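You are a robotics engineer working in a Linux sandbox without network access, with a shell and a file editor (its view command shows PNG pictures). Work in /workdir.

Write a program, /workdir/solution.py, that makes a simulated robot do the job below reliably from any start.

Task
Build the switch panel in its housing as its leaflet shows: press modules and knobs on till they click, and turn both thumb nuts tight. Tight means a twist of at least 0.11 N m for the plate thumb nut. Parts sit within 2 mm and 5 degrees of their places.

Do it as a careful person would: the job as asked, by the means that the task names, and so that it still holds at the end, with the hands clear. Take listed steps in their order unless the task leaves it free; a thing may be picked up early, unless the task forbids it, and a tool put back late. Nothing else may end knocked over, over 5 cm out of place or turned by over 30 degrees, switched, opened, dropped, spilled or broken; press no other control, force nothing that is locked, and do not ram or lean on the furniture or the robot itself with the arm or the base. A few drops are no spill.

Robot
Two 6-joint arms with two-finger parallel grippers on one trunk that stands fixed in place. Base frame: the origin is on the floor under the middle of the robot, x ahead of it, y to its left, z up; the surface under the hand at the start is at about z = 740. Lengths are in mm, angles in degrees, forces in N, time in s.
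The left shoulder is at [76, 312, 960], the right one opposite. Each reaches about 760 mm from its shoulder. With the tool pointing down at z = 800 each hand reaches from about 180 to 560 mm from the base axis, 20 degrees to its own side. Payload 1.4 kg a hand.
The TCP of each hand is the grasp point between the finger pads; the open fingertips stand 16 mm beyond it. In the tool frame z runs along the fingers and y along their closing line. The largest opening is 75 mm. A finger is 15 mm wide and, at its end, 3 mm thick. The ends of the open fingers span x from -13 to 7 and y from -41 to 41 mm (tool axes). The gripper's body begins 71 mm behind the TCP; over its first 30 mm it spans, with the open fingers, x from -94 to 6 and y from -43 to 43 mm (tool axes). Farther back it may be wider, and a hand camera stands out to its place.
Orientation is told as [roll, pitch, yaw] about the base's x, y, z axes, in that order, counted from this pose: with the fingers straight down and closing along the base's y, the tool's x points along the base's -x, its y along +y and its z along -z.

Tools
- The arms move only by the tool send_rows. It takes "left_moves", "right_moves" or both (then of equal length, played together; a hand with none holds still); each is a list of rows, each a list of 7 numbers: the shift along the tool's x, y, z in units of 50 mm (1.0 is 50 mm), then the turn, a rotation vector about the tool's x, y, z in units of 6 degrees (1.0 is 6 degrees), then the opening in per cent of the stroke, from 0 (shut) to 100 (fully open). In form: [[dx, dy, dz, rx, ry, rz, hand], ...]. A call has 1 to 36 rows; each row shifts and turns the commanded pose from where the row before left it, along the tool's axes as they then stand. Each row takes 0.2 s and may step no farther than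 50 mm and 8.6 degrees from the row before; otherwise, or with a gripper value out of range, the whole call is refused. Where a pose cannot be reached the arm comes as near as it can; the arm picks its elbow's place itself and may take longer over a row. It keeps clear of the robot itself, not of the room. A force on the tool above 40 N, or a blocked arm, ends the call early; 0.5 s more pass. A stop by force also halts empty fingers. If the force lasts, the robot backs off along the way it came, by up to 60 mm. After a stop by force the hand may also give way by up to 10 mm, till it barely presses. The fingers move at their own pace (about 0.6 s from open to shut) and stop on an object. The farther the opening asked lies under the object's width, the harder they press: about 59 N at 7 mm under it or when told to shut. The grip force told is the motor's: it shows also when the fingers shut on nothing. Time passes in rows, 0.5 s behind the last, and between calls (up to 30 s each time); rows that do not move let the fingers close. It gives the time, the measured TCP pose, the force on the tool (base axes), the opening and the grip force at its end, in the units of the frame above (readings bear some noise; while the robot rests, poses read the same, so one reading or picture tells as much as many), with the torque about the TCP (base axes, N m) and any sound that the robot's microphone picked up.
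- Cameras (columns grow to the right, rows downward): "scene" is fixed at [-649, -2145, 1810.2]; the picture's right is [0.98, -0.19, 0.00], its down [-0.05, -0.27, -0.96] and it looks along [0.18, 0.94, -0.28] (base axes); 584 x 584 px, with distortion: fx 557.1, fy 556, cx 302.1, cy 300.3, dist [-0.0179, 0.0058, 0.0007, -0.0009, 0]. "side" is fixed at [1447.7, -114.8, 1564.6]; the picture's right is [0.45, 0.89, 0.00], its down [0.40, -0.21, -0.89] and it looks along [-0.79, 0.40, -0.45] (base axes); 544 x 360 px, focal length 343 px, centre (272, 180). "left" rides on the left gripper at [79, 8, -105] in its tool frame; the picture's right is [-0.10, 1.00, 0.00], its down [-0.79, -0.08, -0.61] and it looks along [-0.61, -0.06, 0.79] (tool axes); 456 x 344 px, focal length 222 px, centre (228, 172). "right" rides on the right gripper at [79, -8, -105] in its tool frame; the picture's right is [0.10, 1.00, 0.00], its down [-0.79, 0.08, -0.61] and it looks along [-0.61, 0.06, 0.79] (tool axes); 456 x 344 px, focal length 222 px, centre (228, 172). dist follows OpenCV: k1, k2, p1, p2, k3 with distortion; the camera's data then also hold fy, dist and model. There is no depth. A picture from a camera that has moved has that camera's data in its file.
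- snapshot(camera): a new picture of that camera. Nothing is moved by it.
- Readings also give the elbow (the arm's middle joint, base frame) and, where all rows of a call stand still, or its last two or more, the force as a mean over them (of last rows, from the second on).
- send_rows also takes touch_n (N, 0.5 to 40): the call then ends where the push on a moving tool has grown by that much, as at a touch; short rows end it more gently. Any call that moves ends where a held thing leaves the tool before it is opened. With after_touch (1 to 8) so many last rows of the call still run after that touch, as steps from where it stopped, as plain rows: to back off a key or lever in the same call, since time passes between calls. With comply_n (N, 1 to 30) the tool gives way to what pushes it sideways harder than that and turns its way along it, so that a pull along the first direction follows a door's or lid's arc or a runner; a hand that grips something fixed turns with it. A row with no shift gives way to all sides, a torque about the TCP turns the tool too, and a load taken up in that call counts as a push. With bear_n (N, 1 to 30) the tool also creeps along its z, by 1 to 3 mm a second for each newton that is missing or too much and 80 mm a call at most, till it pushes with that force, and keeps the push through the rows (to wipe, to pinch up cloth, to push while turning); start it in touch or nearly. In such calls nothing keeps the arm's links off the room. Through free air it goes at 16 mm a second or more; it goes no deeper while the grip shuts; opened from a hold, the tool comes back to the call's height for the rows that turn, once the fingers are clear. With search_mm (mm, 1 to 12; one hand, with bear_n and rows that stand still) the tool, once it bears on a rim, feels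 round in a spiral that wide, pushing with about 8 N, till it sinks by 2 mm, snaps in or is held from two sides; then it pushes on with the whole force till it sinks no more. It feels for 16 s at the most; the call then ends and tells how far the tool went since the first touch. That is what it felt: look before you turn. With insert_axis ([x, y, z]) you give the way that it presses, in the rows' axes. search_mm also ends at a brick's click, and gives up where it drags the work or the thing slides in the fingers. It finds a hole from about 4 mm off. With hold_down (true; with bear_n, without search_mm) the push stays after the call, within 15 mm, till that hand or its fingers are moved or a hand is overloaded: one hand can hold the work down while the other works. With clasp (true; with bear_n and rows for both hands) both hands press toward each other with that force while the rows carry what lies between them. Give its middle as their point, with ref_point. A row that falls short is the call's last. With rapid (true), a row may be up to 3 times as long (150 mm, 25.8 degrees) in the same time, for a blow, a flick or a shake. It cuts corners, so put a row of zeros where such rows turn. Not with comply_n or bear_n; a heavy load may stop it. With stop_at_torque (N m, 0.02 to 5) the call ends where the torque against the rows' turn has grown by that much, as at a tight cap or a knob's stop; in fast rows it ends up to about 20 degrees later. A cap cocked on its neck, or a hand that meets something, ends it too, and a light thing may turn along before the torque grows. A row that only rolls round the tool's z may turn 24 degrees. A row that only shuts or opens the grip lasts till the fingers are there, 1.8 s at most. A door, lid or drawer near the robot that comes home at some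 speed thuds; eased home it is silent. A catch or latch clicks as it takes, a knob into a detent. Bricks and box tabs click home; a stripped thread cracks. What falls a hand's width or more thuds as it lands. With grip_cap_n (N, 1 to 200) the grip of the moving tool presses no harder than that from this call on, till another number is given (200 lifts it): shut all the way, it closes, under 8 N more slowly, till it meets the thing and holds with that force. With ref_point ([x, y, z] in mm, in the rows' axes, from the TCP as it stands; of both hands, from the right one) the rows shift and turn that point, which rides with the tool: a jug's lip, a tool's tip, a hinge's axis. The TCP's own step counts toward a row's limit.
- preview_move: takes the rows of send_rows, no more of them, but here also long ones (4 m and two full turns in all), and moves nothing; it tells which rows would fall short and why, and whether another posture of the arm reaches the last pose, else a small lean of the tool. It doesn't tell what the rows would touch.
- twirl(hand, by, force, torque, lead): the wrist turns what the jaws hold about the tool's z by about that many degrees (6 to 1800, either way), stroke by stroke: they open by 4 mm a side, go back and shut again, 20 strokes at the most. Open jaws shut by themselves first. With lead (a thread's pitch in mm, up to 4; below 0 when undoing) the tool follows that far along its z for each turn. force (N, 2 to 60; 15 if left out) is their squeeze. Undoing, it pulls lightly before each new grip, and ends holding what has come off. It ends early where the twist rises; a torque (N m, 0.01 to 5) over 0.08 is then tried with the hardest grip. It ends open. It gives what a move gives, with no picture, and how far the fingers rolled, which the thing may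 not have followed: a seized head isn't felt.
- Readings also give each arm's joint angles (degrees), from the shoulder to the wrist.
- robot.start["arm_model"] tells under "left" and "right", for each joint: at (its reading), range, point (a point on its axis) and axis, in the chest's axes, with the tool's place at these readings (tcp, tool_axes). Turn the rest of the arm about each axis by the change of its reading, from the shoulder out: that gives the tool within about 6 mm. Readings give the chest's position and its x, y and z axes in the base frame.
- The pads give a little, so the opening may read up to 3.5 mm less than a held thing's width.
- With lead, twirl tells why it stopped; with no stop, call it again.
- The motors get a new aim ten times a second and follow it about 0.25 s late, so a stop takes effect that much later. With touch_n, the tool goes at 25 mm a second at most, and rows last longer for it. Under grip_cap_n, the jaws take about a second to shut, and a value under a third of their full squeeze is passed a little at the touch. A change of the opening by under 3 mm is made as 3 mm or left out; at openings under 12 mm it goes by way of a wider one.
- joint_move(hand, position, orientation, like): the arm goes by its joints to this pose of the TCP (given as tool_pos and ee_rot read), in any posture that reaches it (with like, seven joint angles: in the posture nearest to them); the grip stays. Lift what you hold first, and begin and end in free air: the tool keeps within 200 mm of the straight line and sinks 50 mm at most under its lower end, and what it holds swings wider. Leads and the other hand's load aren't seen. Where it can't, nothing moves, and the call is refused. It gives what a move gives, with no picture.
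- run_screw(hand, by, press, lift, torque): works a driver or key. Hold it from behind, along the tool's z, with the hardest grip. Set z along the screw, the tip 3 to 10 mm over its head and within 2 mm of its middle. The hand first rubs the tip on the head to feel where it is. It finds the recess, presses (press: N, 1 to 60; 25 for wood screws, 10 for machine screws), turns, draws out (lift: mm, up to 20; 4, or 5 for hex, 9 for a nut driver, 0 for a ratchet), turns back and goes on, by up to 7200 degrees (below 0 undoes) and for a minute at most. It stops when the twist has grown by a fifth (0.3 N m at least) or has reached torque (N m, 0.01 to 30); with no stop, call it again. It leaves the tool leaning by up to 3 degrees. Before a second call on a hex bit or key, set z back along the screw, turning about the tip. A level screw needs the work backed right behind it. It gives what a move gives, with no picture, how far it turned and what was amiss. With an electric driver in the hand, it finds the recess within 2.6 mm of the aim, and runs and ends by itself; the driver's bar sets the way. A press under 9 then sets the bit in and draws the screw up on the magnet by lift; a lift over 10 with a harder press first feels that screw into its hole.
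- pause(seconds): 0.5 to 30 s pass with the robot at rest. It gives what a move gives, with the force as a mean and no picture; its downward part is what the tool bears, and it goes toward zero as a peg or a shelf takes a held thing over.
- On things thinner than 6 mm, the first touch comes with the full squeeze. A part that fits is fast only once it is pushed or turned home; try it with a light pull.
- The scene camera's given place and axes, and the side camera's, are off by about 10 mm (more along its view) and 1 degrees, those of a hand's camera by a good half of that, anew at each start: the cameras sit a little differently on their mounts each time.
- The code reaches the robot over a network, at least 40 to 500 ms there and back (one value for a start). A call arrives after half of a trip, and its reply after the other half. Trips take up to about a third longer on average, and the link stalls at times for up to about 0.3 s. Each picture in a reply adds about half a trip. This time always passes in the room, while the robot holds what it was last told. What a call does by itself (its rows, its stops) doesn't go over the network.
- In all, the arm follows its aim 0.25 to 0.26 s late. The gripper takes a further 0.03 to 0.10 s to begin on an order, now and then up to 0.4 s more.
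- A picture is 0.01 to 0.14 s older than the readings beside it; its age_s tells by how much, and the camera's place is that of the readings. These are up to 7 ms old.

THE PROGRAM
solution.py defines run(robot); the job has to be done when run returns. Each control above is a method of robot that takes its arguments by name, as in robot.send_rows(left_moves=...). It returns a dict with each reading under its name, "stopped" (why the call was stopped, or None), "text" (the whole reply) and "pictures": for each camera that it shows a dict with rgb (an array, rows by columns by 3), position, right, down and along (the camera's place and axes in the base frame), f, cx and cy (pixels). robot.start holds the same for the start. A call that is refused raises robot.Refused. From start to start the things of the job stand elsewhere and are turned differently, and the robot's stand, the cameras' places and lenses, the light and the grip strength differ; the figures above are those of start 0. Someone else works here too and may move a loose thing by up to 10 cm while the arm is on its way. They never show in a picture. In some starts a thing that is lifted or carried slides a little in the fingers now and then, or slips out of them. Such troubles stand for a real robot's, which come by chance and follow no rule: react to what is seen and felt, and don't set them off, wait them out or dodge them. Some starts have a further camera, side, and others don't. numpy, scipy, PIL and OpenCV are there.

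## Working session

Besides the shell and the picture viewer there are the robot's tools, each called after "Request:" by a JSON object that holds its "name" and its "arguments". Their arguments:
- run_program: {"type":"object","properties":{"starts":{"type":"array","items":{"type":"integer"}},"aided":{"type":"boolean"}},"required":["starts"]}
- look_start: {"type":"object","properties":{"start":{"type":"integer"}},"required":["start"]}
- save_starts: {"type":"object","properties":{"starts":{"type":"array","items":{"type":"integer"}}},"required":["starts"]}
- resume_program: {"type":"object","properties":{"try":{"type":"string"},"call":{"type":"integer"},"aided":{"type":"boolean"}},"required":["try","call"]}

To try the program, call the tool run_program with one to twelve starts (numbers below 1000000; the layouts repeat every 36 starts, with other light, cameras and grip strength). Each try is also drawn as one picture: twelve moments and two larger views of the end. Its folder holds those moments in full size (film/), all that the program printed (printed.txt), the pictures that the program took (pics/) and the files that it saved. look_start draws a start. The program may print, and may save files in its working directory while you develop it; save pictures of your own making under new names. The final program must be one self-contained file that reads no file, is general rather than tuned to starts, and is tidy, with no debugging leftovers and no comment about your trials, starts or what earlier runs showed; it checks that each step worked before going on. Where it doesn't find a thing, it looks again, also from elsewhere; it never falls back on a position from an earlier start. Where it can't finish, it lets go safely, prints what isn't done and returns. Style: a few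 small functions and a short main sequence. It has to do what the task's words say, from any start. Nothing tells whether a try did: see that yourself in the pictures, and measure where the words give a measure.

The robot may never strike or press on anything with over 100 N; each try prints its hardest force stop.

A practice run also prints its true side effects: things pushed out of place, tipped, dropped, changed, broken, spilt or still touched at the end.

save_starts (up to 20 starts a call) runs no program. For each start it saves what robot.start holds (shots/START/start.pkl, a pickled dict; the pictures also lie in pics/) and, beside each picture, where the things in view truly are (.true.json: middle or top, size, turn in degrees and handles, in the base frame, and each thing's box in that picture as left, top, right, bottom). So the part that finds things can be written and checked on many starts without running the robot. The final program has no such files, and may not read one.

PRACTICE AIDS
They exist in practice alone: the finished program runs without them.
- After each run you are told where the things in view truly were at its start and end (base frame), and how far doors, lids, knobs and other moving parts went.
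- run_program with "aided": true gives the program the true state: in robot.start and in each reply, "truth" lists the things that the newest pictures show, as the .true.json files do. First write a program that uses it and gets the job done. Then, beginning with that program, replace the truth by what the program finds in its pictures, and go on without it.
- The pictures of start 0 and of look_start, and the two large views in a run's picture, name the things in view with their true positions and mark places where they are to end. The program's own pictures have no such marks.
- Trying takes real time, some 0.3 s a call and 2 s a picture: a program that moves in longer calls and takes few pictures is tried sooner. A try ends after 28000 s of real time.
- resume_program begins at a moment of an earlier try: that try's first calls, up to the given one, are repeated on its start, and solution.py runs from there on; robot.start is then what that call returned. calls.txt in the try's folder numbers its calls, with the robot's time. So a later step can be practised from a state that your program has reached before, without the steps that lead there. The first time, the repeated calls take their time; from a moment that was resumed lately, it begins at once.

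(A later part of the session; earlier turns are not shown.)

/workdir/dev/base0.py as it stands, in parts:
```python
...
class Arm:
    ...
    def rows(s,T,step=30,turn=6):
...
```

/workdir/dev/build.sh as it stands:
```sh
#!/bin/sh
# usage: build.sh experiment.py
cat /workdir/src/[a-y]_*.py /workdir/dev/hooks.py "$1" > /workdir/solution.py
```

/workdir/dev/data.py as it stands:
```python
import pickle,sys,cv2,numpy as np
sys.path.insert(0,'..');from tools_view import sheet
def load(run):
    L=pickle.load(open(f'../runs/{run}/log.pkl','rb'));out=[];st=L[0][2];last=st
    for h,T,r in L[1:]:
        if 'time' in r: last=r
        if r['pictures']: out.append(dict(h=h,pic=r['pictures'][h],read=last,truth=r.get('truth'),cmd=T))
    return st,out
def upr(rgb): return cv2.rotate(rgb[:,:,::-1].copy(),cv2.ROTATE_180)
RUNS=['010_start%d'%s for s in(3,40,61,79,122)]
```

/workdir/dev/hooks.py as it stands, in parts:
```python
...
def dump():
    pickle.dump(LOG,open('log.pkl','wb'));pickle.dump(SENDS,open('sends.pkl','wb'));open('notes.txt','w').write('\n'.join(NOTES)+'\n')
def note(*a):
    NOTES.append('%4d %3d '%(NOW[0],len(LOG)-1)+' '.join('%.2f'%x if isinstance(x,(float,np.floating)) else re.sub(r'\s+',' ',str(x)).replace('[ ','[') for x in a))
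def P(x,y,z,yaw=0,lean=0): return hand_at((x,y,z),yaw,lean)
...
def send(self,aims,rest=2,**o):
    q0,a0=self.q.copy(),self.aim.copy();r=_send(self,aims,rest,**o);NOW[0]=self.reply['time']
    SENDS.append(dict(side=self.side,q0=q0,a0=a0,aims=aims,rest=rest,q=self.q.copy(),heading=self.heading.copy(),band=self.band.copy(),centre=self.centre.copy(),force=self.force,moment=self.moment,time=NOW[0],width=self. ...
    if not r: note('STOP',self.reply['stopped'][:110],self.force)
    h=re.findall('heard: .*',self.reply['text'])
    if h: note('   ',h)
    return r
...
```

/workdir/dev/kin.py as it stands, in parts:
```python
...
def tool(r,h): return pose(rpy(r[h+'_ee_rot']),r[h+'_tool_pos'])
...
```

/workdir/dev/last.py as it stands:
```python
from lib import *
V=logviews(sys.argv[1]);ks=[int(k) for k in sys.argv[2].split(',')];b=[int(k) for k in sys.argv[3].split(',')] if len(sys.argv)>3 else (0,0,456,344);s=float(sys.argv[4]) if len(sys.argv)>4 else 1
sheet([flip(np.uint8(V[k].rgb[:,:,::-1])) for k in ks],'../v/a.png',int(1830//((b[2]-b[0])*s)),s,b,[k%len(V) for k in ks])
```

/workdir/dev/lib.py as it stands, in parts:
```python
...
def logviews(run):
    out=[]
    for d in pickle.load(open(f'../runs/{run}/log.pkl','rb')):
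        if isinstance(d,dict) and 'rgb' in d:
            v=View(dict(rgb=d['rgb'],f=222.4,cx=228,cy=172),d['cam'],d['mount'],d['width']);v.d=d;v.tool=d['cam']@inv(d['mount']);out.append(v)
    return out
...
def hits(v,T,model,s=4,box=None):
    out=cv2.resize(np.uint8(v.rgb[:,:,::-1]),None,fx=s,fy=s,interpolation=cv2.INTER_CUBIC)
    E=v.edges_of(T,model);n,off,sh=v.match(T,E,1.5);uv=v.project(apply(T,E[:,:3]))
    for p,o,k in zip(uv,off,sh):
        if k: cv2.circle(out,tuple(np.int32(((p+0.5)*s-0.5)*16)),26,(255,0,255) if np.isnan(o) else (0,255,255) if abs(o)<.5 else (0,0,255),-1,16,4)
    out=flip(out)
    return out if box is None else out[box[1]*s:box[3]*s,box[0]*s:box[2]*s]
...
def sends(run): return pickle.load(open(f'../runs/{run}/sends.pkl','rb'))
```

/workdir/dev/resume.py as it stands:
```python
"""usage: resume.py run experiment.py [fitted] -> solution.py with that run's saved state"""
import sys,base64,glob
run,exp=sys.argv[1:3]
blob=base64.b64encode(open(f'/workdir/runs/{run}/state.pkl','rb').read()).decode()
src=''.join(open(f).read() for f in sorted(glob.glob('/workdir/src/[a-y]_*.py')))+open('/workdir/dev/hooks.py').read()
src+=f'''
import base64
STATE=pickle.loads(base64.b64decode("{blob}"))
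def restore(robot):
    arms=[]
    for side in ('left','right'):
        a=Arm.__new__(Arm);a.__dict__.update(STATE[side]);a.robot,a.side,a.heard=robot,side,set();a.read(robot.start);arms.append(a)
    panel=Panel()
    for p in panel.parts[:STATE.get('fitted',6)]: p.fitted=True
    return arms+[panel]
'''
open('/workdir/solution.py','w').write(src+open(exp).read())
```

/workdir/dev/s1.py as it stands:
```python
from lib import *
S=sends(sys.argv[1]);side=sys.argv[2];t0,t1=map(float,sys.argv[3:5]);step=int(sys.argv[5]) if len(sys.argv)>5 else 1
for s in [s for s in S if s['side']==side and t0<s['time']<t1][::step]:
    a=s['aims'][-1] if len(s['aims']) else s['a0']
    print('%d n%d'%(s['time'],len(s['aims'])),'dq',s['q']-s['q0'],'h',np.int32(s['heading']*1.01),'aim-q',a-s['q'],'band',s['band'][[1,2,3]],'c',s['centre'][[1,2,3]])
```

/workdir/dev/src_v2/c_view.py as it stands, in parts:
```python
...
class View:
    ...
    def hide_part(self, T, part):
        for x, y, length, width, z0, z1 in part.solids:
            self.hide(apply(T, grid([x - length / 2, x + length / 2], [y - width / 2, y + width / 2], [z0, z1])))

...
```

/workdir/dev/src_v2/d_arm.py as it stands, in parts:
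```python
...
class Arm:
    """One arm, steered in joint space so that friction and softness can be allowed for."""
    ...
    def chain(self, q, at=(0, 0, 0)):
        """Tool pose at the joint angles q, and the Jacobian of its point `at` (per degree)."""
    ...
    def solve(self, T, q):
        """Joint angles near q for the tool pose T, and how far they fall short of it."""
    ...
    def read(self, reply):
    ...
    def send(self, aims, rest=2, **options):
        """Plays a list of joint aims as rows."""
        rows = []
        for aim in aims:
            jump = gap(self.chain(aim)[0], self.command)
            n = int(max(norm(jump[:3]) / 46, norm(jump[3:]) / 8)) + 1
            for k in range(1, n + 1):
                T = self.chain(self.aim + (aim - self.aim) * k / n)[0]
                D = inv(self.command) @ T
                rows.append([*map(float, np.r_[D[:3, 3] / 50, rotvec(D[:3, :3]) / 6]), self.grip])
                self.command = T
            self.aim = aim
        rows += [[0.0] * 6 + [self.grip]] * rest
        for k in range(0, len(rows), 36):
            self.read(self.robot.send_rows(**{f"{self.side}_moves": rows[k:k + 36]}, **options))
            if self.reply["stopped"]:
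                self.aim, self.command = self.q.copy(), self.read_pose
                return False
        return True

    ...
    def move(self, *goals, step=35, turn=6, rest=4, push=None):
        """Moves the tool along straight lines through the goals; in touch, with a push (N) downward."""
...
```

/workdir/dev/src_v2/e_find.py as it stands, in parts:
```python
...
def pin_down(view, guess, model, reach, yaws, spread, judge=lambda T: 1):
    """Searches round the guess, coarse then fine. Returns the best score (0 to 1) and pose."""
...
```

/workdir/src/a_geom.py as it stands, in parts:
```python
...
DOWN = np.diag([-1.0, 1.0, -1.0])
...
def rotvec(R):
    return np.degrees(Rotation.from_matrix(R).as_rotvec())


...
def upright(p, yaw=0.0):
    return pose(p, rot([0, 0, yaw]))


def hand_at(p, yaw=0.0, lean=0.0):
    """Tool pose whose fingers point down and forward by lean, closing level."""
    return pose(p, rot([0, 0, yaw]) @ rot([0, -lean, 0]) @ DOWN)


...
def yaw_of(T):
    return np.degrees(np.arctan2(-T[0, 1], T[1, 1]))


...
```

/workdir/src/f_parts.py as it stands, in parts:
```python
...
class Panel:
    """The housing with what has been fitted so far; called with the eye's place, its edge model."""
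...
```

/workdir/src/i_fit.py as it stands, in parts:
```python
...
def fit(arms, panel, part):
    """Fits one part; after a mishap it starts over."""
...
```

```bash
cd /workdir/dev && python s1.py 023_start140 right 1280 1960 40 | sed 's/  */ /g'; echo; python s1.py 023_start140 right 1955 2040 | sed 's/  */ /g'
```

```text
1283 n10 dq [ 44.23 22.18 3.82 -58.83 0.65 5.9 ] h [ 1 1 -1 -1 1 -1] aim-q [ 0.18 0.39 -0.72 -0.69 0.55 -0.36] band [1.59 0.8 1.38] c [-0.84 0.02 -1.23]
1373 n4 dq [ 2.06 -1.81 3.77 -4.13 11.53 18.77] h [ 1 -1 1 -1 1 1] aim-q [ 0.41 -1.93 1.1 -0.52 0.76 1.01] band [1.74 0.58 0.66] c [-0.66 0.16 -0.46]
1469 n4 dq [ 2.01 1.5 -2.77 3.12 11.38 19.04] h [ 1 1 -1 1 1 1] aim-q [ 0.45 1.05 0.87 -0.05 0.58 0.87] band [1.57 0.35 0.5 ] c [-0.87 0.44 -0.65]
1569 n1 dq [ 0.36 0.11 -1.37 1.23 0.81 0.06] h [1 0 0 1 1 0] aim-q [ 0.55 -0.41 2.04 -0.55 0.6 -0.23] band [1.46 0.12 0.6 ] c [-1. 0.73 -0.53]
1657 n0 dq [-0.04 0.03 -0.07 0.04 -0.16 -0.21] h [-1 1 -1 1 -1 -1] aim-q [-0.28 0.31 1.08 0.02 -0.96 -0.45] band [1.46 0.15 0.71] c [-0.99 1.04 -0.56]
1759 n0 dq [-0.1 0.07 -0.09 0.04 -0.32 -0.26] h [-1 1 -1 1 -1 -1] aim-q [-0.22 -0.44 2.21 -0.49 -0.61 -0.43] band [1.27 0.1 0.63] c [-1.23 1.34 -0.66]
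1860 n0 dq [ 0.02 0.43 -0.74 0.71 -0.13 -0.22] h [-1 1 -1 1 -1 -1] aim-q [-0.07 -0.53 2.3 -0.73 -0.43 -0.3 ] band [1.28 0.1 0.67] c [-1.22 1.45 -0.62]
1958 n0 dq [ 0.17 -0.12 0.36 -0.75 -0.19 0.11] h [ 1 1 -1 1 1 1] aim-q [-0.03 0.87 0.31 1.59 0.68 1.46] band [1.45 0.24 0.75] c [-1.01 1.64 -0.67]

1955 n5 dq [ 0.79 0.47 -2. 2.39 3.44 5.31] h [ 1 1 -1 1 1 1] aim-q [ 1.45 7.1 -9.55 10.69 7.49 17.2 ] band [1.45 0.24 0.75] c [-1.01 1.64 -0.67]
1956 n1 dq [ 0.23 -0.27 0.73 -0.76 -0.11 -0.72] h [ 1 1 -1 1 1 1] aim-q [0.14 0.75 0.66 0.84 0.49 1.57] band [1.45 0.24 0.75] c [-1.01 1.64 -0.67]
1958 n0 dq [ 0.17 -0.12 0.36 -0.75 -0.19 0.11] h [ 1 1 -1 1 1 1] aim-q [-0.03 0.87 0.31 1.59 0.68 1.46] band [1.45 0.24 0.75] c [-1.01 1.64 -0.67]
1961 n7 dq [ 0.81 -8.5 1.67 6.93 -0.03 0.03] h [ 1 -1 1 1 1 1] aim-q [ 0.39 -1.58 0. 0.95 1.04 1.62] band [1.45 0.24 0.75] c [-1.01 1.64 -0.67]
1965 n7 dq [-21.35 -38.02 69.7 -33.09 -16.12 -24.8 ] h [-1 -1 1 -1 -1 -1] aim-q [ 1.55 -1.7 1.84 -1.98 1.22 2.01] band [1.45 0.24 0.75] c [-1.01 1.64 -0.67]
1968 n2 dq [ 0.94 8.71 -0.06 -8.05 0.31 0.82] h [ 1 1 -1 -1 1 1] aim-q [ 1.65 0.36 0.7 -2.09 2.14 2.69] band [1.41 0.24 0.85] c [-0.97 1.63 -0.79]
1971 n4 dq [ 0.64 3.17 -1.49 -2.22 0.47 0.65] h [ 1 1 1 -1 1 1] aim-q [ 1.2 0.78 0.56 -1.57 1.92 2.37] band [1.42 0.36 0.93] c [-0.97 1.48 -0.89]
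1972 n1 dq [ 0.37 0.88 0.17 -4.16 0.35 0.28] h [ 1 1 0 -1 1 1] aim-q [ 1.03 1.05 1.24 -2.36 1.88 2.43] band [1.51 0.22 0.89] c [-0.85 1.3 -0.84]
1974 n1 dq [-0.17 0.39 0.17 -1.15 0.01 0.2 ] h [ 0 1 0 -1 1 1] aim-q [ 0.86 0.9 1.24 -1.76 1.96 2.48] band [1.63 0.22 1. ] c [-0.7 1.3 -0.98]
1976 n1 dq [-0.1 2.05 0.53 0.13 -0.2 -0.63] h [0 1 0 0 0 0] aim-q [ 0.69 1.2 0.77 -1.05 0.79 1.65] band [1.66 0.22 0.96] c [-0.66 1.3 -0.93]
1977 n1 dq [ 0.01 0.16 0.3 -1.16 0.47 0.96] h [ 0 1 0 -1 1 1] aim-q [ 0.67 1.15 1. -1.95 1.98 2.46] band [1.66 0.22 0.96] c [-0.66 1.3 -0.93]
1979 n1 dq [-0.03 0.23 0.03 -0.26 0.19 0.14] h [ 0 1 0 -1 1 1] aim-q [ 0.7 1. 1.27 -2.22 1.9 2.42] band [1.75 0.22 0.97] c [-0.56 1.3 -0.94]
1981 n1 dq [-0.02 0.08 0.33 -0.88 0.27 0.08] h [ 0 1 0 -1 1 1] aim-q [ 0.66 1.13 0.97 -1.87 1.72 2.5 ] band [1.76 0.22 1.03] c [-0.54 1.3 -1.01]
1983 n1 dq [-0.04 -0. 0.06 -0.15 -1.35 0.39] h [ 0 0 -1 0 -1 1] aim-q [ 0.7 0.33 0.86 -1.33 0.71 2.17] band [1.8 0.22 1. ] c [-0.5 1.3 -0.97]
1985 n1 dq [ 0.03 0. 0.22 0.03 1.35 -1.67] h [ 0 0 -1 0 1 -1] aim-q [ 0.67 0.32 0.63 -1.5 1.71 1.31] band [1.8 0.26 1. ] c [-0.5 1.25 -0.97]
1986 n1 dq [ 0.07 -0.03 0.08 -0.12 -0.04 1.83] h [ 0 0 -1 0 0 1] aim-q [ 0.61 0.35 0.38 -1.35 1.33 2.2 ] band [1.8 0.32 1. ] c [-0.5 1.17 -0.97]
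1988 n1 dq [-0.08 0.64 -1.43 3.17 0.02 -1.38] h [ 0 1 -1 1 0 -1] aim-q [ 0.69 0.96 -0.37 0.09 1.31 1.43] band [1.8 0.45 1. ] c [-0.5 1.01 -0.97]
1990 n1 dq [ 0.14 -1.2 -0.05 -1.43 -0.04 1.34] h [ 0 -1 0 -1 0 1] aim-q [ 0.55 -0.97 0.58 -2.05 1.35 2.2 ] band [1.78 0.6 1.01] c [-0.51 0.84 -0.96]
1991 n1 dq [-0.14 0.99 0. -0. -0.09 -0.81] h [ 0 1 0 0 0 -1] aim-q [ 0.69 0.97 0.53 -1.49 1.44 1.21] band [1.64 0.6 1.02] c [-0.34 0.84 -0.98]
1993 n0 dq [ 0.04 0.02 0.01 -0.03 0.07 -0.05] h [ 0 1 0 0 0 -1] aim-q [ 0.65 0.96 0.53 -1.46 1.38 1.26] band [1.63 0.6 1.02] c [-0.35 0.84 -0.98]
1996 n6 dq [ -0.06 -16.56 -8.43 24.98 -0.09 -0.31] h [ 0 -1 -1 1 0 -1] aim-q [ 0.72 -1.36 -0.05 0.1 1.47 1.2 ] band [1.63 0.6 1.02] c [-0.35 0.84 -0.98]
2000 n13 dq [ 23.04 44.4 -61.25 17.36 -0.51 0.46] h [ 0 1 1 -1 -1 -1] aim-q [ 0.17 1.57 -0.52 -0.64 0.54 0.81] band [1.63 0.6 1.02] c [-0.35 0.84 -0.98]
2003 n1 dq [-0.76 0.47 0.31 -0.95 0.83 0.34] h [-1 1 -1 -1 1 0] aim-q [-0.25 1.44 -0.7 -1.14 1.48 1.49] band [1.65 0.45 0.88] c [-0.32 0.66 -0.8 ]
2005 n1 dq [-0.05 -0.8 0.06 -0.97 -0.1 -0.11] h [-1 -1 0 -1 0 -1] aim-q [-0.1 -1.57 0.37 -1.57 1.46 0.71] band [1.65 0.45 0.88] c [-0.32 0.66 -0.8 ]
2006 n1 dq [-0.19 0.17 0.63 -0.2 -0.04 -0.08] h [-1 1 0 0 0 -1] aim-q [-0.12 1.98 -0.19 -1.01 1.5 0.73] band [1.55 0.45 0.86] c [-0.2 0.66 -0.78]
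2008 n1 dq [ 0.11 0.15 0.93 -1.19 0.51 0.01] h [ 0 1 0 -1 1 -1] aim-q [ 0.08 1.73 -0.49 -0.78 1.67 0.63] band [1.63 0.45 0.86] c [-0.1 0.66 -0.78]
2010 n1 dq [ 0.09 -0.66 0.54 -0.38 -0.51 -0. ] h [ 0 -1 0 0 -1 -1] aim-q [-0.01 -1.68 -0.11 -0.58 0.39 0.44] band [1.64 0.45 0.72] c [-0.1 0.66 -0.6 ]
2012 n1 dq [-0.03 -0.07 0.66 -1. 0.32 -0.1 ] h [ 0 0 0 -1 1 -1] aim-q [ 0.01 -0.88 -0.22 -0.49 1.81 0.35] band [1.6 0.45 0.72] c [-0.05 0.66 -0.6 ]
2014 n1 dq [-0.04 -0.09 0.47 -0.15 0.12 -0.27] h [ 0 0 0 1 0 -1] aim-q [-0.02 -0.86 -0.03 0.48 1.23 0.54] band [1.6 0.45 0.57] c [-0.05 0.66 -0.42]
2016 n1 dq [ 0.02 -0.1 0.16 -0.13 -0.03 1.19] h [ 0 -1 0 0 0 1] aim-q [-0.04 -2.01 0.28 0.1 1.38 1.74] band [1.6 0.45 0.63] c [-0.05 0.66 -0.35]
2017 n1 dq [-0.11 -0.11 -0.03 0.03 -0.67 -1.01] h [-1 -1 0 -1 -1 -1] aim-q [-0.28 -2.02 0.46 -1.15 0.36 0.36] band [1.63 0.45 0.63] c [-0.09 0.66 -0.35]
2019 n1 dq [-0.11 -0.07 0.96 -0.79 0.1 -0.01] h [-1 0 0 -1 0 0] aim-q [-0.29 -0.97 -0.52 -0.5 0.63 0.86] band [1.65 0.45 0.71] c [-0.11 0.66 -0.44]
2021 n1 dq [ 0.15 0.78 -1.37 1.49 0.59 -0.05] h [ 0 1 -1 1 1 0] aim-q [-0.08 1.96 -1.73 1.79 1.66 0.91] band [1.65 0.45 0.59] c [-0.11 0.66 -0.3 ]
2023 n1 dq [-0.02 -0.13 -0.07 -0.28 -0.07 0.99] h [ 0 -1 0 -1 0 1] aim-q [-0.06 -2.43 0.26 -1.02 1.4 1.52] band [1.69 0.6 0.73] c [-0.06 0.48 -0.12]
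2024 n1 dq [-0.01 -0.83 0.23 -0.22 -0.62 -1.09] h [ 0 -1 0 0 -1 -1] aim-q [-0.05 -1.9 -0.05 -0.32 0.65 0.46] band [1.81 0.6 0.76] c [-0.21 0.48 -0.16]
2026 n1 dq [-0.03 0.11 1.27 -0.7 0.7 -0.04] h [0 1 0 0 1 0] aim-q [-0.01 1.97 -1.09 0.16 1.58 0.85] band [1.76 0.6 0.76] c [-0.14 0.48 -0.16]
2028 n1 dq [ 0.1 1.04 -1.9 1.79 0.16 1.01] h [ 0 1 -1 1 0 1] aim-q [-0.12 1.98 -1.67 1.57 1.16 1.45] band [1.79 0.6 0.76] c [-0.1 0.48 -0.16]
2029 n1 dq [-0.14 -1.05 0.23 -0.6 -0.64 -1.12] h [ 0 -1 0 -1 -1 -1] aim-q [ 0.03 -1.66 -0.29 -0.87 0.59 0.62] band [1.81 0.74 0.91] c [-0.08 0.31 0.02]
2031 n1 dq [ 0.13 0. 1.57 -0.88 0.08 -0.07] h [ 0 1 0 -1 0 -1] aim-q [-0.11 2.3 -1.63 -0.18 0.77 0.38] band [1.74 0.74 0.9 ] c [0.01 0.31 0.02]
2033 n1 dq [ 0.01 0.79 -1.35 1.37 0.35 0.68] h [ 0 1 -1 1 1 1] aim-q [-0.12 2.53 -2.36 1.95 1.61 1.47] band [1.84 0.74 0.78] c [0.14 0.31 0.18]
2034 n1 dq [ 0.12 -0.17 0.42 -0.35 -0.05 -0.07] h [0 1 0 0 0 0] aim-q [ 0.05 2.47 -0.29 0.71 1.02 1.01] band [1.9 0.88 0.92] c [0.21 0.13 0.35]
2036 n1 dq [-0.02 0.12 -0.1 0.19 -0.01 -0.02] h [0 1 0 0 0 0] aim-q [0.07 3.55 0.55 2.24 1. 1.03] band [1.9 0.88 0.92] c [0.21 0.13 0.35]
2038 n1 dq [-0.44 1.23 -3.24 3.52 -0.65 -0.13] h [-1 1 -1 1 -1 0] aim-q [-0.3 2.4 -2.55 1.52 0.25 0.46] band [1.9 0.88 0.92] c [0.21 0.13 0.35]
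2039 n1 dq [ 0.02 -1.48 0.83 -1.56 0.02 -0.05] h [ 0 -1 0 -1 0 -1] aim-q [ 0.07 -0.92 -1.14 -0.96 0.82 0.33] band [1.9 0.88 0.92] c [0.21 0.13 0.35]
```

View /workdir/runs/023_start140/film.png

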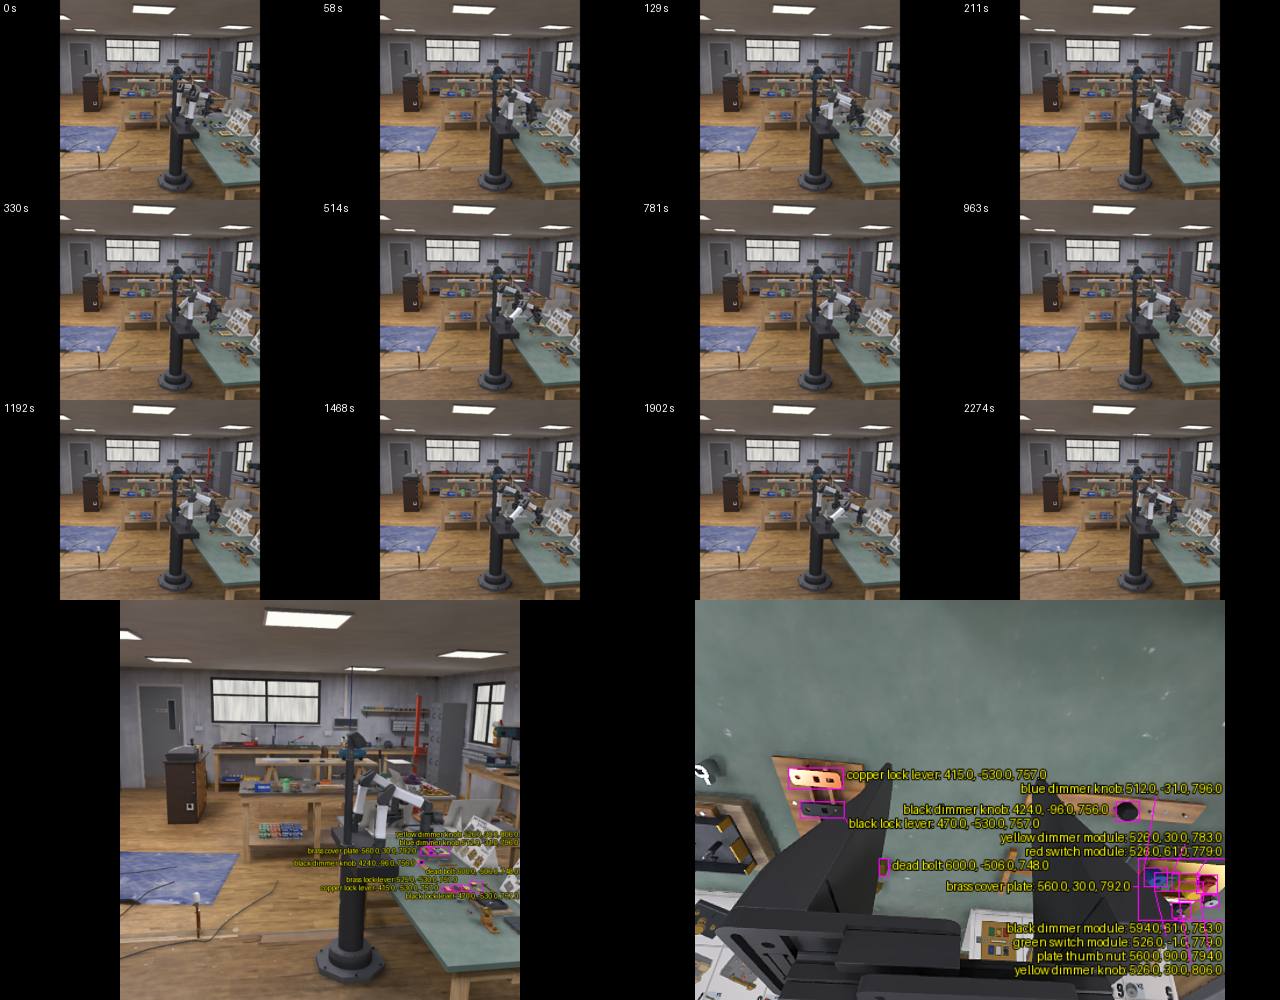

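```bash
cd /workdir && cat > dev/e19.py <<'E'
def run(robot):
    R=Arm(robot,'right')
    def T(): return ' | '.join(l for l in R.reply['text'].split('\n') if not l.startswith(('left','right','time','chest')))
    def probe(tag):
        out=[]
        for d in (1,-1):
            q=R.solve(P(450,-200,900,10,30),R.angles)[0]
            R.send([q-6*d,q],4);out.append(R.aim-R.q)
        note(tag,'centre*10',(out[0]+out[1])*5,'band*10',(out[0]-out[1])*5)
    def sync():
        C=R.chain(R.aim)[0];e=Rotation.from_matrix(C[:3,:3]@DOWN).as_euler('xyz',degrees=True)
        R.read(robot.joint_move(hand='right',position=C[:3,3].tolist(),orientation=e.tolist(),like=R.reply['right_joint angles']));note('sync',R.reply['time'],T(),R.aim-R.q)
    try:
        R.move(P(450,-200,900,10,30));probe('fresh');probe('fresh')
        note(robot.preview_move(right_moves=[[0,0,0.1,0,0,0,100]])['text'][:600])
        sync();probe('synced')
        S=upright((540,-60,860),28);hold=lambda a:S@upright((0,0,0),a)@hand_at((0,0,0),0,32)
        for k in range(15):
            R.move(*map(hold,range(-40,41,10)),push=0,rest=1);R.move(*map(hold,range(40,-41,-10)),push=1,rest=1)
        note('elbow',R.q[2]);probe('after strokes');sync();probe('synced')
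        for e in (28,24,20,17,14,11,8):
            q=R.solve(P(600,-60,890,25,32),R.angles)[0];q[1]+=(q[2]-e)/2;q[3]+=(q[2]-e)/2;q[2]=e
            R.send([q],4);note(e,R.q,T());probe('stretch');sync()
    finally: dump()
E
sh dev/build.sh dev/e19.py
```

```text
(no output)
```

Request:
{"name": "run_program", "arguments": {"starts": [140]}}

```text
start 140: the program crashed; ended at 173 s after 45 calls; force stops 0; side effects: none; picture: runs/024_start140/film.png
truly, at the start (base frame, mm): brass cover plate middle [590.0, -185.0, 760.0], turned -90.0 degrees; black dimmer module middle [673.0, 203.0, 764.0], turned -57.0 degrees; white switch module middle [340.0, 180.0, 760.0], turned -123.0 degrees; blue dimmer module middle [433.0, 147.0, 764.0], turned -92.0 degrees; red switch module middle [461.0, 298.0, 760.0], turned -118.0 degrees; yellow dimmer module middle [562.0, 186.0, 764.0], turned -54.0 degrees; green switch module middle [564.0, 273.0, 760.0], turned -110.0 degrees; plate thumb nut middle [430.0, -20.0, 755.0], turned -97.0 degrees; plate thumb nut middle [425.0, -58.0, 755.0], turned -90.0 degrees; black dimmer knob middle [424.0, -96.0, 756.0], turned -86.0 degrees; blue dimmer knob middle [425.0, -162.0, 756.0], turned -90.0 degrees; yellow dimmer knob middle [425.0, -214.0, 756.0], turned -90.0 degrees; water pipe leaflet middle [420.0, 696.0, 873.0], turned 180.0 degrees
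truly, at the end (base frame, mm): brass cover plate middle [590.0, -185.0, 760.0], turned -90.0 degrees; black dimmer module middle [673.0, 203.0, 764.0], turned -57.0 degrees; white switch module middle [340.0, 180.0, 760.0], turned -123.0 degrees; blue dimmer module middle [433.0, 147.0, 764.0], turned -92.0 degrees; red switch module middle [461.0, 298.0, 760.0], turned -118.0 degrees; yellow dimmer module middle [562.0, 186.0, 764.0], turned -54.0 degrees; green switch module middle [564.0, 273.0, 760.0], turned -110.0 degrees; plate thumb nut middle [430.0, -20.0, 755.0], turned -97.0 degrees; plate thumb nut middle [425.0, -58.0, 755.0], turned -90.0 degrees; black dimmer knob middle [424.0, -96.0, 756.0], turned -86.0 degrees; blue dimmer knob middle [425.0, -162.0, 756.0], turned -90.0 degrees; yellow dimmer knob middle [425.0, -214.0, 756.0], turned -90.0 degrees; water pipe leaflet middle [420.0, 696.0, 873.0], turned 180.0 degrees; dead bolt middle [600.0, -506.0, 748.0], turned -90.0 degrees; copper lock lever middle [415.0, -530.0, 757.0], turned -90.0 degrees; black lock lever middle [470.0, -530.0, 757.0], turned -90.0 degrees
Traceback (most recent call last):
  File "solution.py", line 1096, in run
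    R.send([q],4);note(e,R.q,T());probe('stretch');sync()
    ~~~~~~^^^^^^^
  File "solution.py", line 1056, in send
    q0,a0=self.q.copy(),self.aim.copy();r=_send(self,aims,rest,**o);NOW[0]=self.reply['time']
                                          ~~~~~^^^^^^^^^^^^^^^^^^^^
  File "solution.py", line 370, in send
    self.read(self.robot.send_rows(**{f"{self.side}_moves": rows[k:k + 36]}, **options))
              ~~~~~~~~~~~~~~~~~~~~^^^^^^^^^^^^^^^^^^^^^^^^^^^^^^^^^^^^^^^^^^^^^^^^^^^^^
Refused: row 1 steps farther than a row can; nothing moved
```

```bash
cd /workdir && cat runs/024_start140/notes.txt
```

```text
   8  -1 fresh centre*10 [-0.1 -1.6 -2.1 2.1 0. -1.6] band*10 [3. 3.9 0.8 13.4 6.8 7.3]
  14  -1 fresh centre*10 [-4. -3.9 0.9 1.3 -1. -4.9] band*10 [2. 7.1 6.8 4.2 5.8 5.7]
  14  -1 every row is in reach
  14  -1 sync 15.80  [-0.3 -1.1 -0.5 -0.3 -0.5 -0.7]
  21  -1 synced centre*10 [1.4 1.3 1.5 -2.8 0.1 -0.2] band*10 [1.6 7.6 6.4 6.4 4.5 4.4]
 159  -1 elbow 66.57
 165  -1 after strokes centre*10 [-1.1 -4.9 -4.1 4.6 1.7 2.7] band*10 [1.5 6.3 4.9 8.7 4.6 5.1]
 165  -1 sync 166.60  [-0.3 -1.1 -1. -0.3 -0.4 -0.2]
 172  -1 synced centre*10 [1.4 1.9 -3.8 0.8 -0.8 1.5] band*10 [2.6 3.6 9.1 7.7 5.1 5.3]
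```

```bash
cd /workdir && python - <<'E'
p='src/d_arm.py';s=open(p).read()
old=s[s.index("        rows = []\n        for aim in aims:"):s.index("        rows += [[0.0] * 6")]
new='''        rows, aims = [], list(aims)
        while aims:
            T = self.chain(aims[0])[0]
            D = inv(self.command) @ T
            row = np.r_[D[:3, 3] / 50, rotvec(D[:3, :3]) / 6]
            if norm(row[:3]) > 0.95 or norm(row[3:]) > 1.38:
                aims.insert(0, (self.aim + aims[0]) / 2)
            else:
                rows.append([*map(float, row), self.grip])
                self.aim, self.command = aims.pop(0), T
'''
open(p,'w').write(s.replace(old,new))
p='dev/e19.py';s=open(p).read()
s=s.replace("for k in range(15):","for k in range(0):").replace("(28,24,20,17,14,11,8)","(26,22,19,16,13,10)")
open(p,'w').write(s)
E
sh dev/build.sh dev/e19.py
```

```text
(no output)
```

Request:
{"name": "resume_program", "arguments": {"try": "024_start140", "call": 1}}

```text
start 140: the program crashed; ended at 3 s after 0 calls; force stops 0; side effects: none; picture: runs/025_start140/film.png
truly, at the start (base frame, mm): brass cover plate middle [590.0, -185.0, 760.0], turned -90.0 degrees; black dimmer module middle [673.0, 203.0, 764.0], turned -57.0 degrees; white switch module middle [340.0, 180.0, 760.0], turned -123.0 degrees; blue dimmer module middle [433.0, 147.0, 764.0], turned -92.0 degrees; red switch module middle [461.0, 298.0, 760.0], turned -118.0 degrees; yellow dimmer module middle [562.0, 186.0, 764.0], turned -54.0 degrees; green switch module middle [564.0, 273.0, 760.0], turned -110.0 degrees; plate thumb nut middle [430.0, -20.0, 755.0], turned -97.0 degrees; plate thumb nut middle [425.0, -58.0, 755.0], turned -90.0 degrees; black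 dimmer knob middle [424.0, -96.0, 756.0], turned -86.0 degrees; blue dimmer knob middle [425.0, -162.0, 756.0], turned -90.0 degrees; yellow dimmer knob middle [425.0, -214.0, 756.0], turned -90.0 degrees; water pipe leaflet middle [420.0, 696.0, 873.0], turned 180.0 degrees
truly, at the end (base frame, mm): brass cover plate middle [590.0, -185.0, 760.0], turned -90.0 degrees; black dimmer module middle [673.0, 203.0, 764.0], turned -57.0 degrees; white switch module middle [340.0, 180.0, 760.0], turned -123.0 degrees; blue dimmer module middle [433.0, 147.0, 764.0], turned -92.0 degrees; red switch module middle [461.0, 298.0, 760.0], turned -118.0 degrees; yellow dimmer module middle [562.0, 186.0, 764.0], turned -54.0 degrees; green switch module middle [564.0, 273.0, 760.0], turned -110.0 degrees; plate thumb nut middle [430.0, -20.0, 755.0], turned -97.0 degrees; plate thumb nut middle [425.0, -58.0, 755.0], turned -90.0 degrees; black dimmer knob middle [424.0, -96.0, 756.0], turned -86.0 degrees; blue dimmer knob middle [425.0, -162.0, 756.0], turned -90.0 degrees; yellow dimmer knob middle [425.0, -214.0, 756.0], turned -90.0 degrees; water pipe leaflet middle [420.0, 696.0, 873.0], turned 180.0 degrees; dead bolt middle [600.0, -506.0, 748.0], turned -90.0 degrees; black lock lever middle [470.0, -530.0, 757.0], turned -90.0 degrees; copper lock lever middle [415.0, -530.0, 757.0], turned -90.0 degrees
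Traceback (most recent call last):
  File "solution.py", line 1075, in run
    R=Arm(robot,'right')
  File "solution.py", line 296, in __init__
    self.told_mount = self.mount = inv(self.read_pose) @ self.camera_pose(start["pictures"][side])
                                                                          ~~~~~~~~~~~~~~~~~^^^^^^
KeyError: 'right'
```

```bash
cd /workdir && cat runs/025_start140/notes.txt
```

```text
cat: runs/025_start140/notes.txt: No such file or directory
```

Request:
{"name": "run_program", "arguments": {"starts": [140]}}

```text
start 140: the program ran to its end; ended at 109 s after 38 calls; force stops 0; side effects: none; picture: runs/026_start140/film.png
truly, at the start (base frame, mm): brass cover plate middle [590.0, -185.0, 760.0], turned -90.0 degrees; black dimmer module middle [673.0, 203.0, 764.0], turned -57.0 degrees; white switch module middle [340.0, 180.0, 760.0], turned -123.0 degrees; blue dimmer module middle [433.0, 147.0, 764.0], turned -92.0 degrees; red switch module middle [461.0, 298.0, 760.0], turned -118.0 degrees; yellow dimmer module middle [562.0, 186.0, 764.0], turned -54.0 degrees; green switch module middle [564.0, 273.0, 760.0], turned -110.0 degrees; plate thumb nut middle [430.0, -20.0, 755.0], turned -97.0 degrees; plate thumb nut middle [425.0, -58.0, 755.0], turned -90.0 degrees; black dimmer knob middle [424.0, -96.0, 756.0], turned -86.0 degrees; blue dimmer knob middle [425.0, -162.0, 756.0], turned -90.0 degrees; yellow dimmer knob middle [425.0, -214.0, 756.0], turned -90.0 degrees; water pipe leaflet middle [420.0, 696.0, 873.0], turned 180.0 degrees
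truly, at the end (base frame, mm): brass cover plate middle [590.0, -185.0, 760.0], turned -90.0 degrees; black dimmer module middle [673.0, 203.0, 764.0], turned -57.0 degrees; white switch module middle [340.0, 180.0, 760.0], turned -123.0 degrees; blue dimmer module middle [433.0, 147.0, 764.0], turned -92.0 degrees; red switch module middle [461.0, 298.0, 760.0], turned -118.0 degrees; yellow dimmer module middle [562.0, 186.0, 764.0], turned -54.0 degrees; green switch module middle [564.0, 273.0, 760.0], turned -110.0 degrees; plate thumb nut middle [430.0, -20.0, 755.0], turned -97.0 degrees; plate thumb nut middle [425.0, -58.0, 755.0], turned -90.0 degrees; black dimmer knob middle [424.0, -96.0, 756.0], turned -86.0 degrees; blue dimmer knob middle [425.0, -162.0, 756.0], turned -90.0 degrees; yellow dimmer knob middle [425.0, -214.0, 756.0], turned -90.0 degrees; water pipe leaflet middle [420.0, 696.0, 873.0], turned 180.0 degrees; dead bolt middle [600.0, -506.0, 748.0], turned -90.0 degrees; copper lock lever middle [415.0, -530.0, 757.0], turned -90.0 degrees; black lock lever middle [470.0, -530.0, 757.0], turned -90.0 degrees
```

```bash
cd /workdir && cat runs/026_start140/notes.txt
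```

```text
   9  -1 fresh centre*10 [2.1 0.6 -2.8 1.2 -0.2 1.7] band*10 [2. 8.3 7.9 7.3 4.8 4.4]
  16  -1 fresh centre*10 [-2.1 -2.6 1.9 -1.9 -1.4 -2.4] band*10 [1.1 8.6 7.2 6.1 4.1 5. ]
  16  -1 every row is in reach
  16  -1 sync 17.70  [-0.3 -1.1 -0.4 -0.9 -0.5 -0.7]
  24  -1 synced centre*10 [0.6 -2.8 4. -4.8 0.3 1.2] band*10 [2.9 8.8 4.6 7.6 5.4 6. ]
  24  -1 elbow 109.74
  30  -1 after strokes centre*10 [-0.9 -6.1 5.9 -1.5 -1.1 -0.9] band*10 [2.6 7.1 8.2 7.6 5. 5.8]
  30  -1 sync 31.90  [-0.3 -1.3 -0.2 -0.9 -0.4 -0.5]
  38  -1 synced centre*10 [0.6 -3.2 2.1 -2. -0.3 1.1] band*10 [2.1 8.9 3.7 8.9 5. 6.2]
  41  -1 26 [23.6 65.4 24. 56.3 89.8 -0.6] 
  49  -1 stretch centre*10 [1.5 1.5 -6.7 4.8 1.2 1.7] band*10 [-0.9 6.1 6.8 10.9 3.1 4.1]
  49  -1 sync 50.20  [0.1 -0.5 -1.2 -0.7 -0.2 -0.2]
  53  -1 22 [23.9 67.4 21.4 57.9 89.7 -0.4] 
  60  -1 stretch centre*10 [-0.9 -3.9 5.5 -3.7 -1.4 -0.5] band*10 [1.1 7.7 9.1 6.6 4. 5. ]
  60  -1 sync 62.00  [-0.1 -1.1 -0.4 -0.9 -0.4 -0.5]
  65  -1 19 [23.8 69.1 18.3 59.4 89.8 -0.4] 
  72  -1 stretch centre*10 [-1.9 -2.6 -0.1 -0.1 -1.9 -1.9] band*10 [5.8 7.8 8. 7.4 8.6 7.8]
  72  -1 sync 73.70  [-0.4 -1. -0.7 -0.8 -0.8 -0.7]
  76  -1 16 [24.1 67.1 22.1 57.2 89.9 -0.4] 
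  84  -1 stretch centre*10 [0.4 -0.4 0.3 -1.4 -0.8 0.7] band*10 [0.3 8.4 10.2 4.3 3.7 4.2]
  84  -1 sync 85.40  [-0.1 -0.9 -0.8 -0.6 -0.5 -0.4]
  88  -1 13 [23.8 71.2 13.8 61.1 90. -0.5] 
  96  -1 stretch centre*10 [-2.6 -1.1 -1.7 1.1 -1.2 -1.9] band*10 [1.1 9.1 3.9 10. 5. 5. ]
  96  -1 sync 97.10  [-0.3 -1. -0.5 -0.8 -0.6 -0.6]
 100  -1 10 [24. 69.6 17. 59.5 90. -0.3] 
 107  -1 stretch centre*10 [1.2 1.6 -3.8 1.1 -0. 0. ] band*10 [3.3 11.7 6.2 5.5 4.9 8.2]
 107  -1 sync 108.70  [-0.2 -1. -0.9 -0.4 -0.4 -0.7]
```

```bash
cd /workdir/dev && python - <<'E'
from lib import *
S=[s for s in sends('023_start140') if s['side']=='left' and 2199<s['time']<2201][0]
open('e20.py','w').write('''def run(robot):
    L,R,panel=restore(robot)
    L.aim=np.array(%r);L.command=L.chain(L.aim)[0];L.grip=0.0
    aims=list(np.array(%r))
    try:
        rows=[];C=L.command
        for a in aims:
            T=L.chain(a)[0];D=inv(C)@T;rows.append([*map(float,np.r_[D[:3,3]/50,rotvec(D[:3,:3])/6]),0.0]);C=T
        print(robot.preview_move(left_moves=rows)['text'])
        L.send(aims,4);print(L.reply['text'][:700],L.aim-L.q)
        C=L.command;e=Rotation.from_matrix(C[:3,:3]@DOWN).as_euler('xyz',degrees=True)
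        L.read(robot.joint_move(hand='left',position=C[:3,3].tolist(),orientation=e.tolist(),like=L.reply['left_joint angles']));print(L.aim-L.q,L.width)
    finally: dump()
'''%(S['a0'].tolist(),[a.tolist() for a in S['aims']]))
E
python resume.py 023_start140 e20.py
```

```text
(no output)
```

Request:
{"name": "resume_program", "arguments": {"try": "023_start140", "call": 1024}}

```text
start 140: the program ran to its end; ended at 2202 s after 3 calls; force stops 0; side effects: gs knob2 is still touched; picture: runs/027_start140/film.png
truly, at the start (base frame, mm): brass cover plate middle [590.0, -185.0, 760.0], turned -90.0 degrees; black dimmer module middle [673.0, 203.0, 764.0], turned -57.0 degrees; white switch module middle [340.0, 180.0, 760.0], turned -123.0 degrees; blue dimmer module middle [433.0, 147.0, 764.0], turned -92.0 degrees; red switch module middle [461.0, 298.0, 760.0], turned -118.0 degrees; yellow dimmer module middle [562.0, 186.0, 764.0], turned -54.0 degrees; green switch module middle [564.0, 273.0, 760.0], turned -110.0 degrees; plate thumb nut middle [430.0, -20.0, 755.0], turned -97.0 degrees; plate thumb nut middle [425.0, -58.0, 755.0], turned -90.0 degrees; black dimmer knob middle [424.0, -96.0, 756.0], turned -86.0 degrees; blue dimmer knob middle [425.0, -162.0, 756.0], turned -90.0 degrees; yellow dimmer knob middle [425.0, -214.0, 756.0], turned -90.0 degrees; water pipe leaflet middle [420.0, 696.0, 873.0], turned 180.0 degrees
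truly, at the end (base frame, mm): brass cover plate middle [560.0, 30.0, 792.0], turned -90.0 degrees; black dimmer module middle [594.0, 61.0, 783.0], turned -90.0 degrees; white switch module middle [594.0, 30.0, 779.0], turned -91.0 degrees; blue dimmer module middle [594.0, -1.0, 783.0], turned -90.0 degrees; red switch module middle [526.0, 61.0, 779.0], turned -90.0 degrees; yellow dimmer module middle [526.0, 30.0, 783.0], turned -91.0 degrees; green switch module middle [526.0, -1.0, 779.0], turned -90.0 degrees; plate thumb nut middle [560.0, 90.0, 794.0], turned -112.0 degrees; black dimmer knob middle [424.0, -96.0, 756.0], turned -86.0 degrees; yellow dimmer knob middle [526.0, 30.0, 806.0], turned -68.0 degrees; switch panel leaflet middle [819.0, -74.0, 873.0], turned -91.0 degrees; copper lock lever middle [415.0, -530.0, 757.0], turned -90.0 degrees; black lock lever middle [470.0, -530.0, 757.0], turned -90.0 degrees; brass lock lever middle [525.0, -530.0, 757.0], turned -90.0 degrees; dead bolt middle [600.0, -506.0, 748.0], turned -90.0 degrees
every row is in reach
time: 2200.7
left_tool_pos: [588.7, -2.5, 882.8]
left_ee_rot: [-2.1, -33.2, -30.2]
left_wrist_force: [-2.1, 2.4, 0.8]
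left_moment: [0.03, -0.09, -0.03]
left_grip_width: 22.6
left_finger_force: 58.9
left_joint angles: [29.1, 72.1, 0.0, 16.3, 58.4, 87.2, -1.0]
left_elbow: [297.1, 168.0, 1040.9]
left hand out of reach, approached as far as the arm can: row 10 (row 10: the arm is stretched; short by 10.0 mm and 1.0 degrees)
right_tool_pos: [288.5, -343.5, 947.5]
right_ee_rot: [-1.3, 2.8, 0.9]
right_wrist_force: [2.4, 0.6, 0.0]
right_moment: [0.04, -0.04, -0.06]
right_grip_width: 74.9
right_finger_force: 0.0
right_joint angles: [-7.9, 3.6, 0.0, 108.8, 70.1, 91.8, -8.8]
right_elbow: [95.9, -305.0, [ -0.3  -6.4  16.2 -12.4  -0.1   0.4]
[-0.2 -3.1  0.9 -2.9 -0.2  0.5] 22.6
```

```bash
cd /workdir/dev && cat > k8.py <<'E'
from lib import *
V=logviews('023_start140');panel=Panel()
for p in panel.parts[:6]: p.fitted=True
ims=[]
for i in (49,50,52):
    v=V[i];G=v.tool@v.d['held'];v.hide_part(G,panel.plate);H=v.d['housing']
    s,H=pin_down(v,upright(H[:3,3],yaw_of(H)),panel,(3,3,3),(0,),(3,3,3,.5,.5,.5));print(i,s,H[:3,3],v.fit(H,panel,(3,3,3,.5,.5,.5))[1:])
    ims.append(hits(v,H,panel,4,(10,130,450,290)))
cv2.imwrite('../v/a.png',np.vstack(ims))
E
python k8.py; python last.py 023_start169 48,49,50 0,0,456,344 1.3; cp ../v/a.png ../v/b.png; python k8.py >/dev/null
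```

```text
49 0.7777777777777778 [569.93  31.26 784.59] (np.float64(0.7777777777777778), 21)
50 0.84 [566.02  33.28 782.28] (np.float64(0.7333333333333333), 11)
52 0.90625 [564.64  32.63 787.25] (np.float64(0.90625), 29)
```

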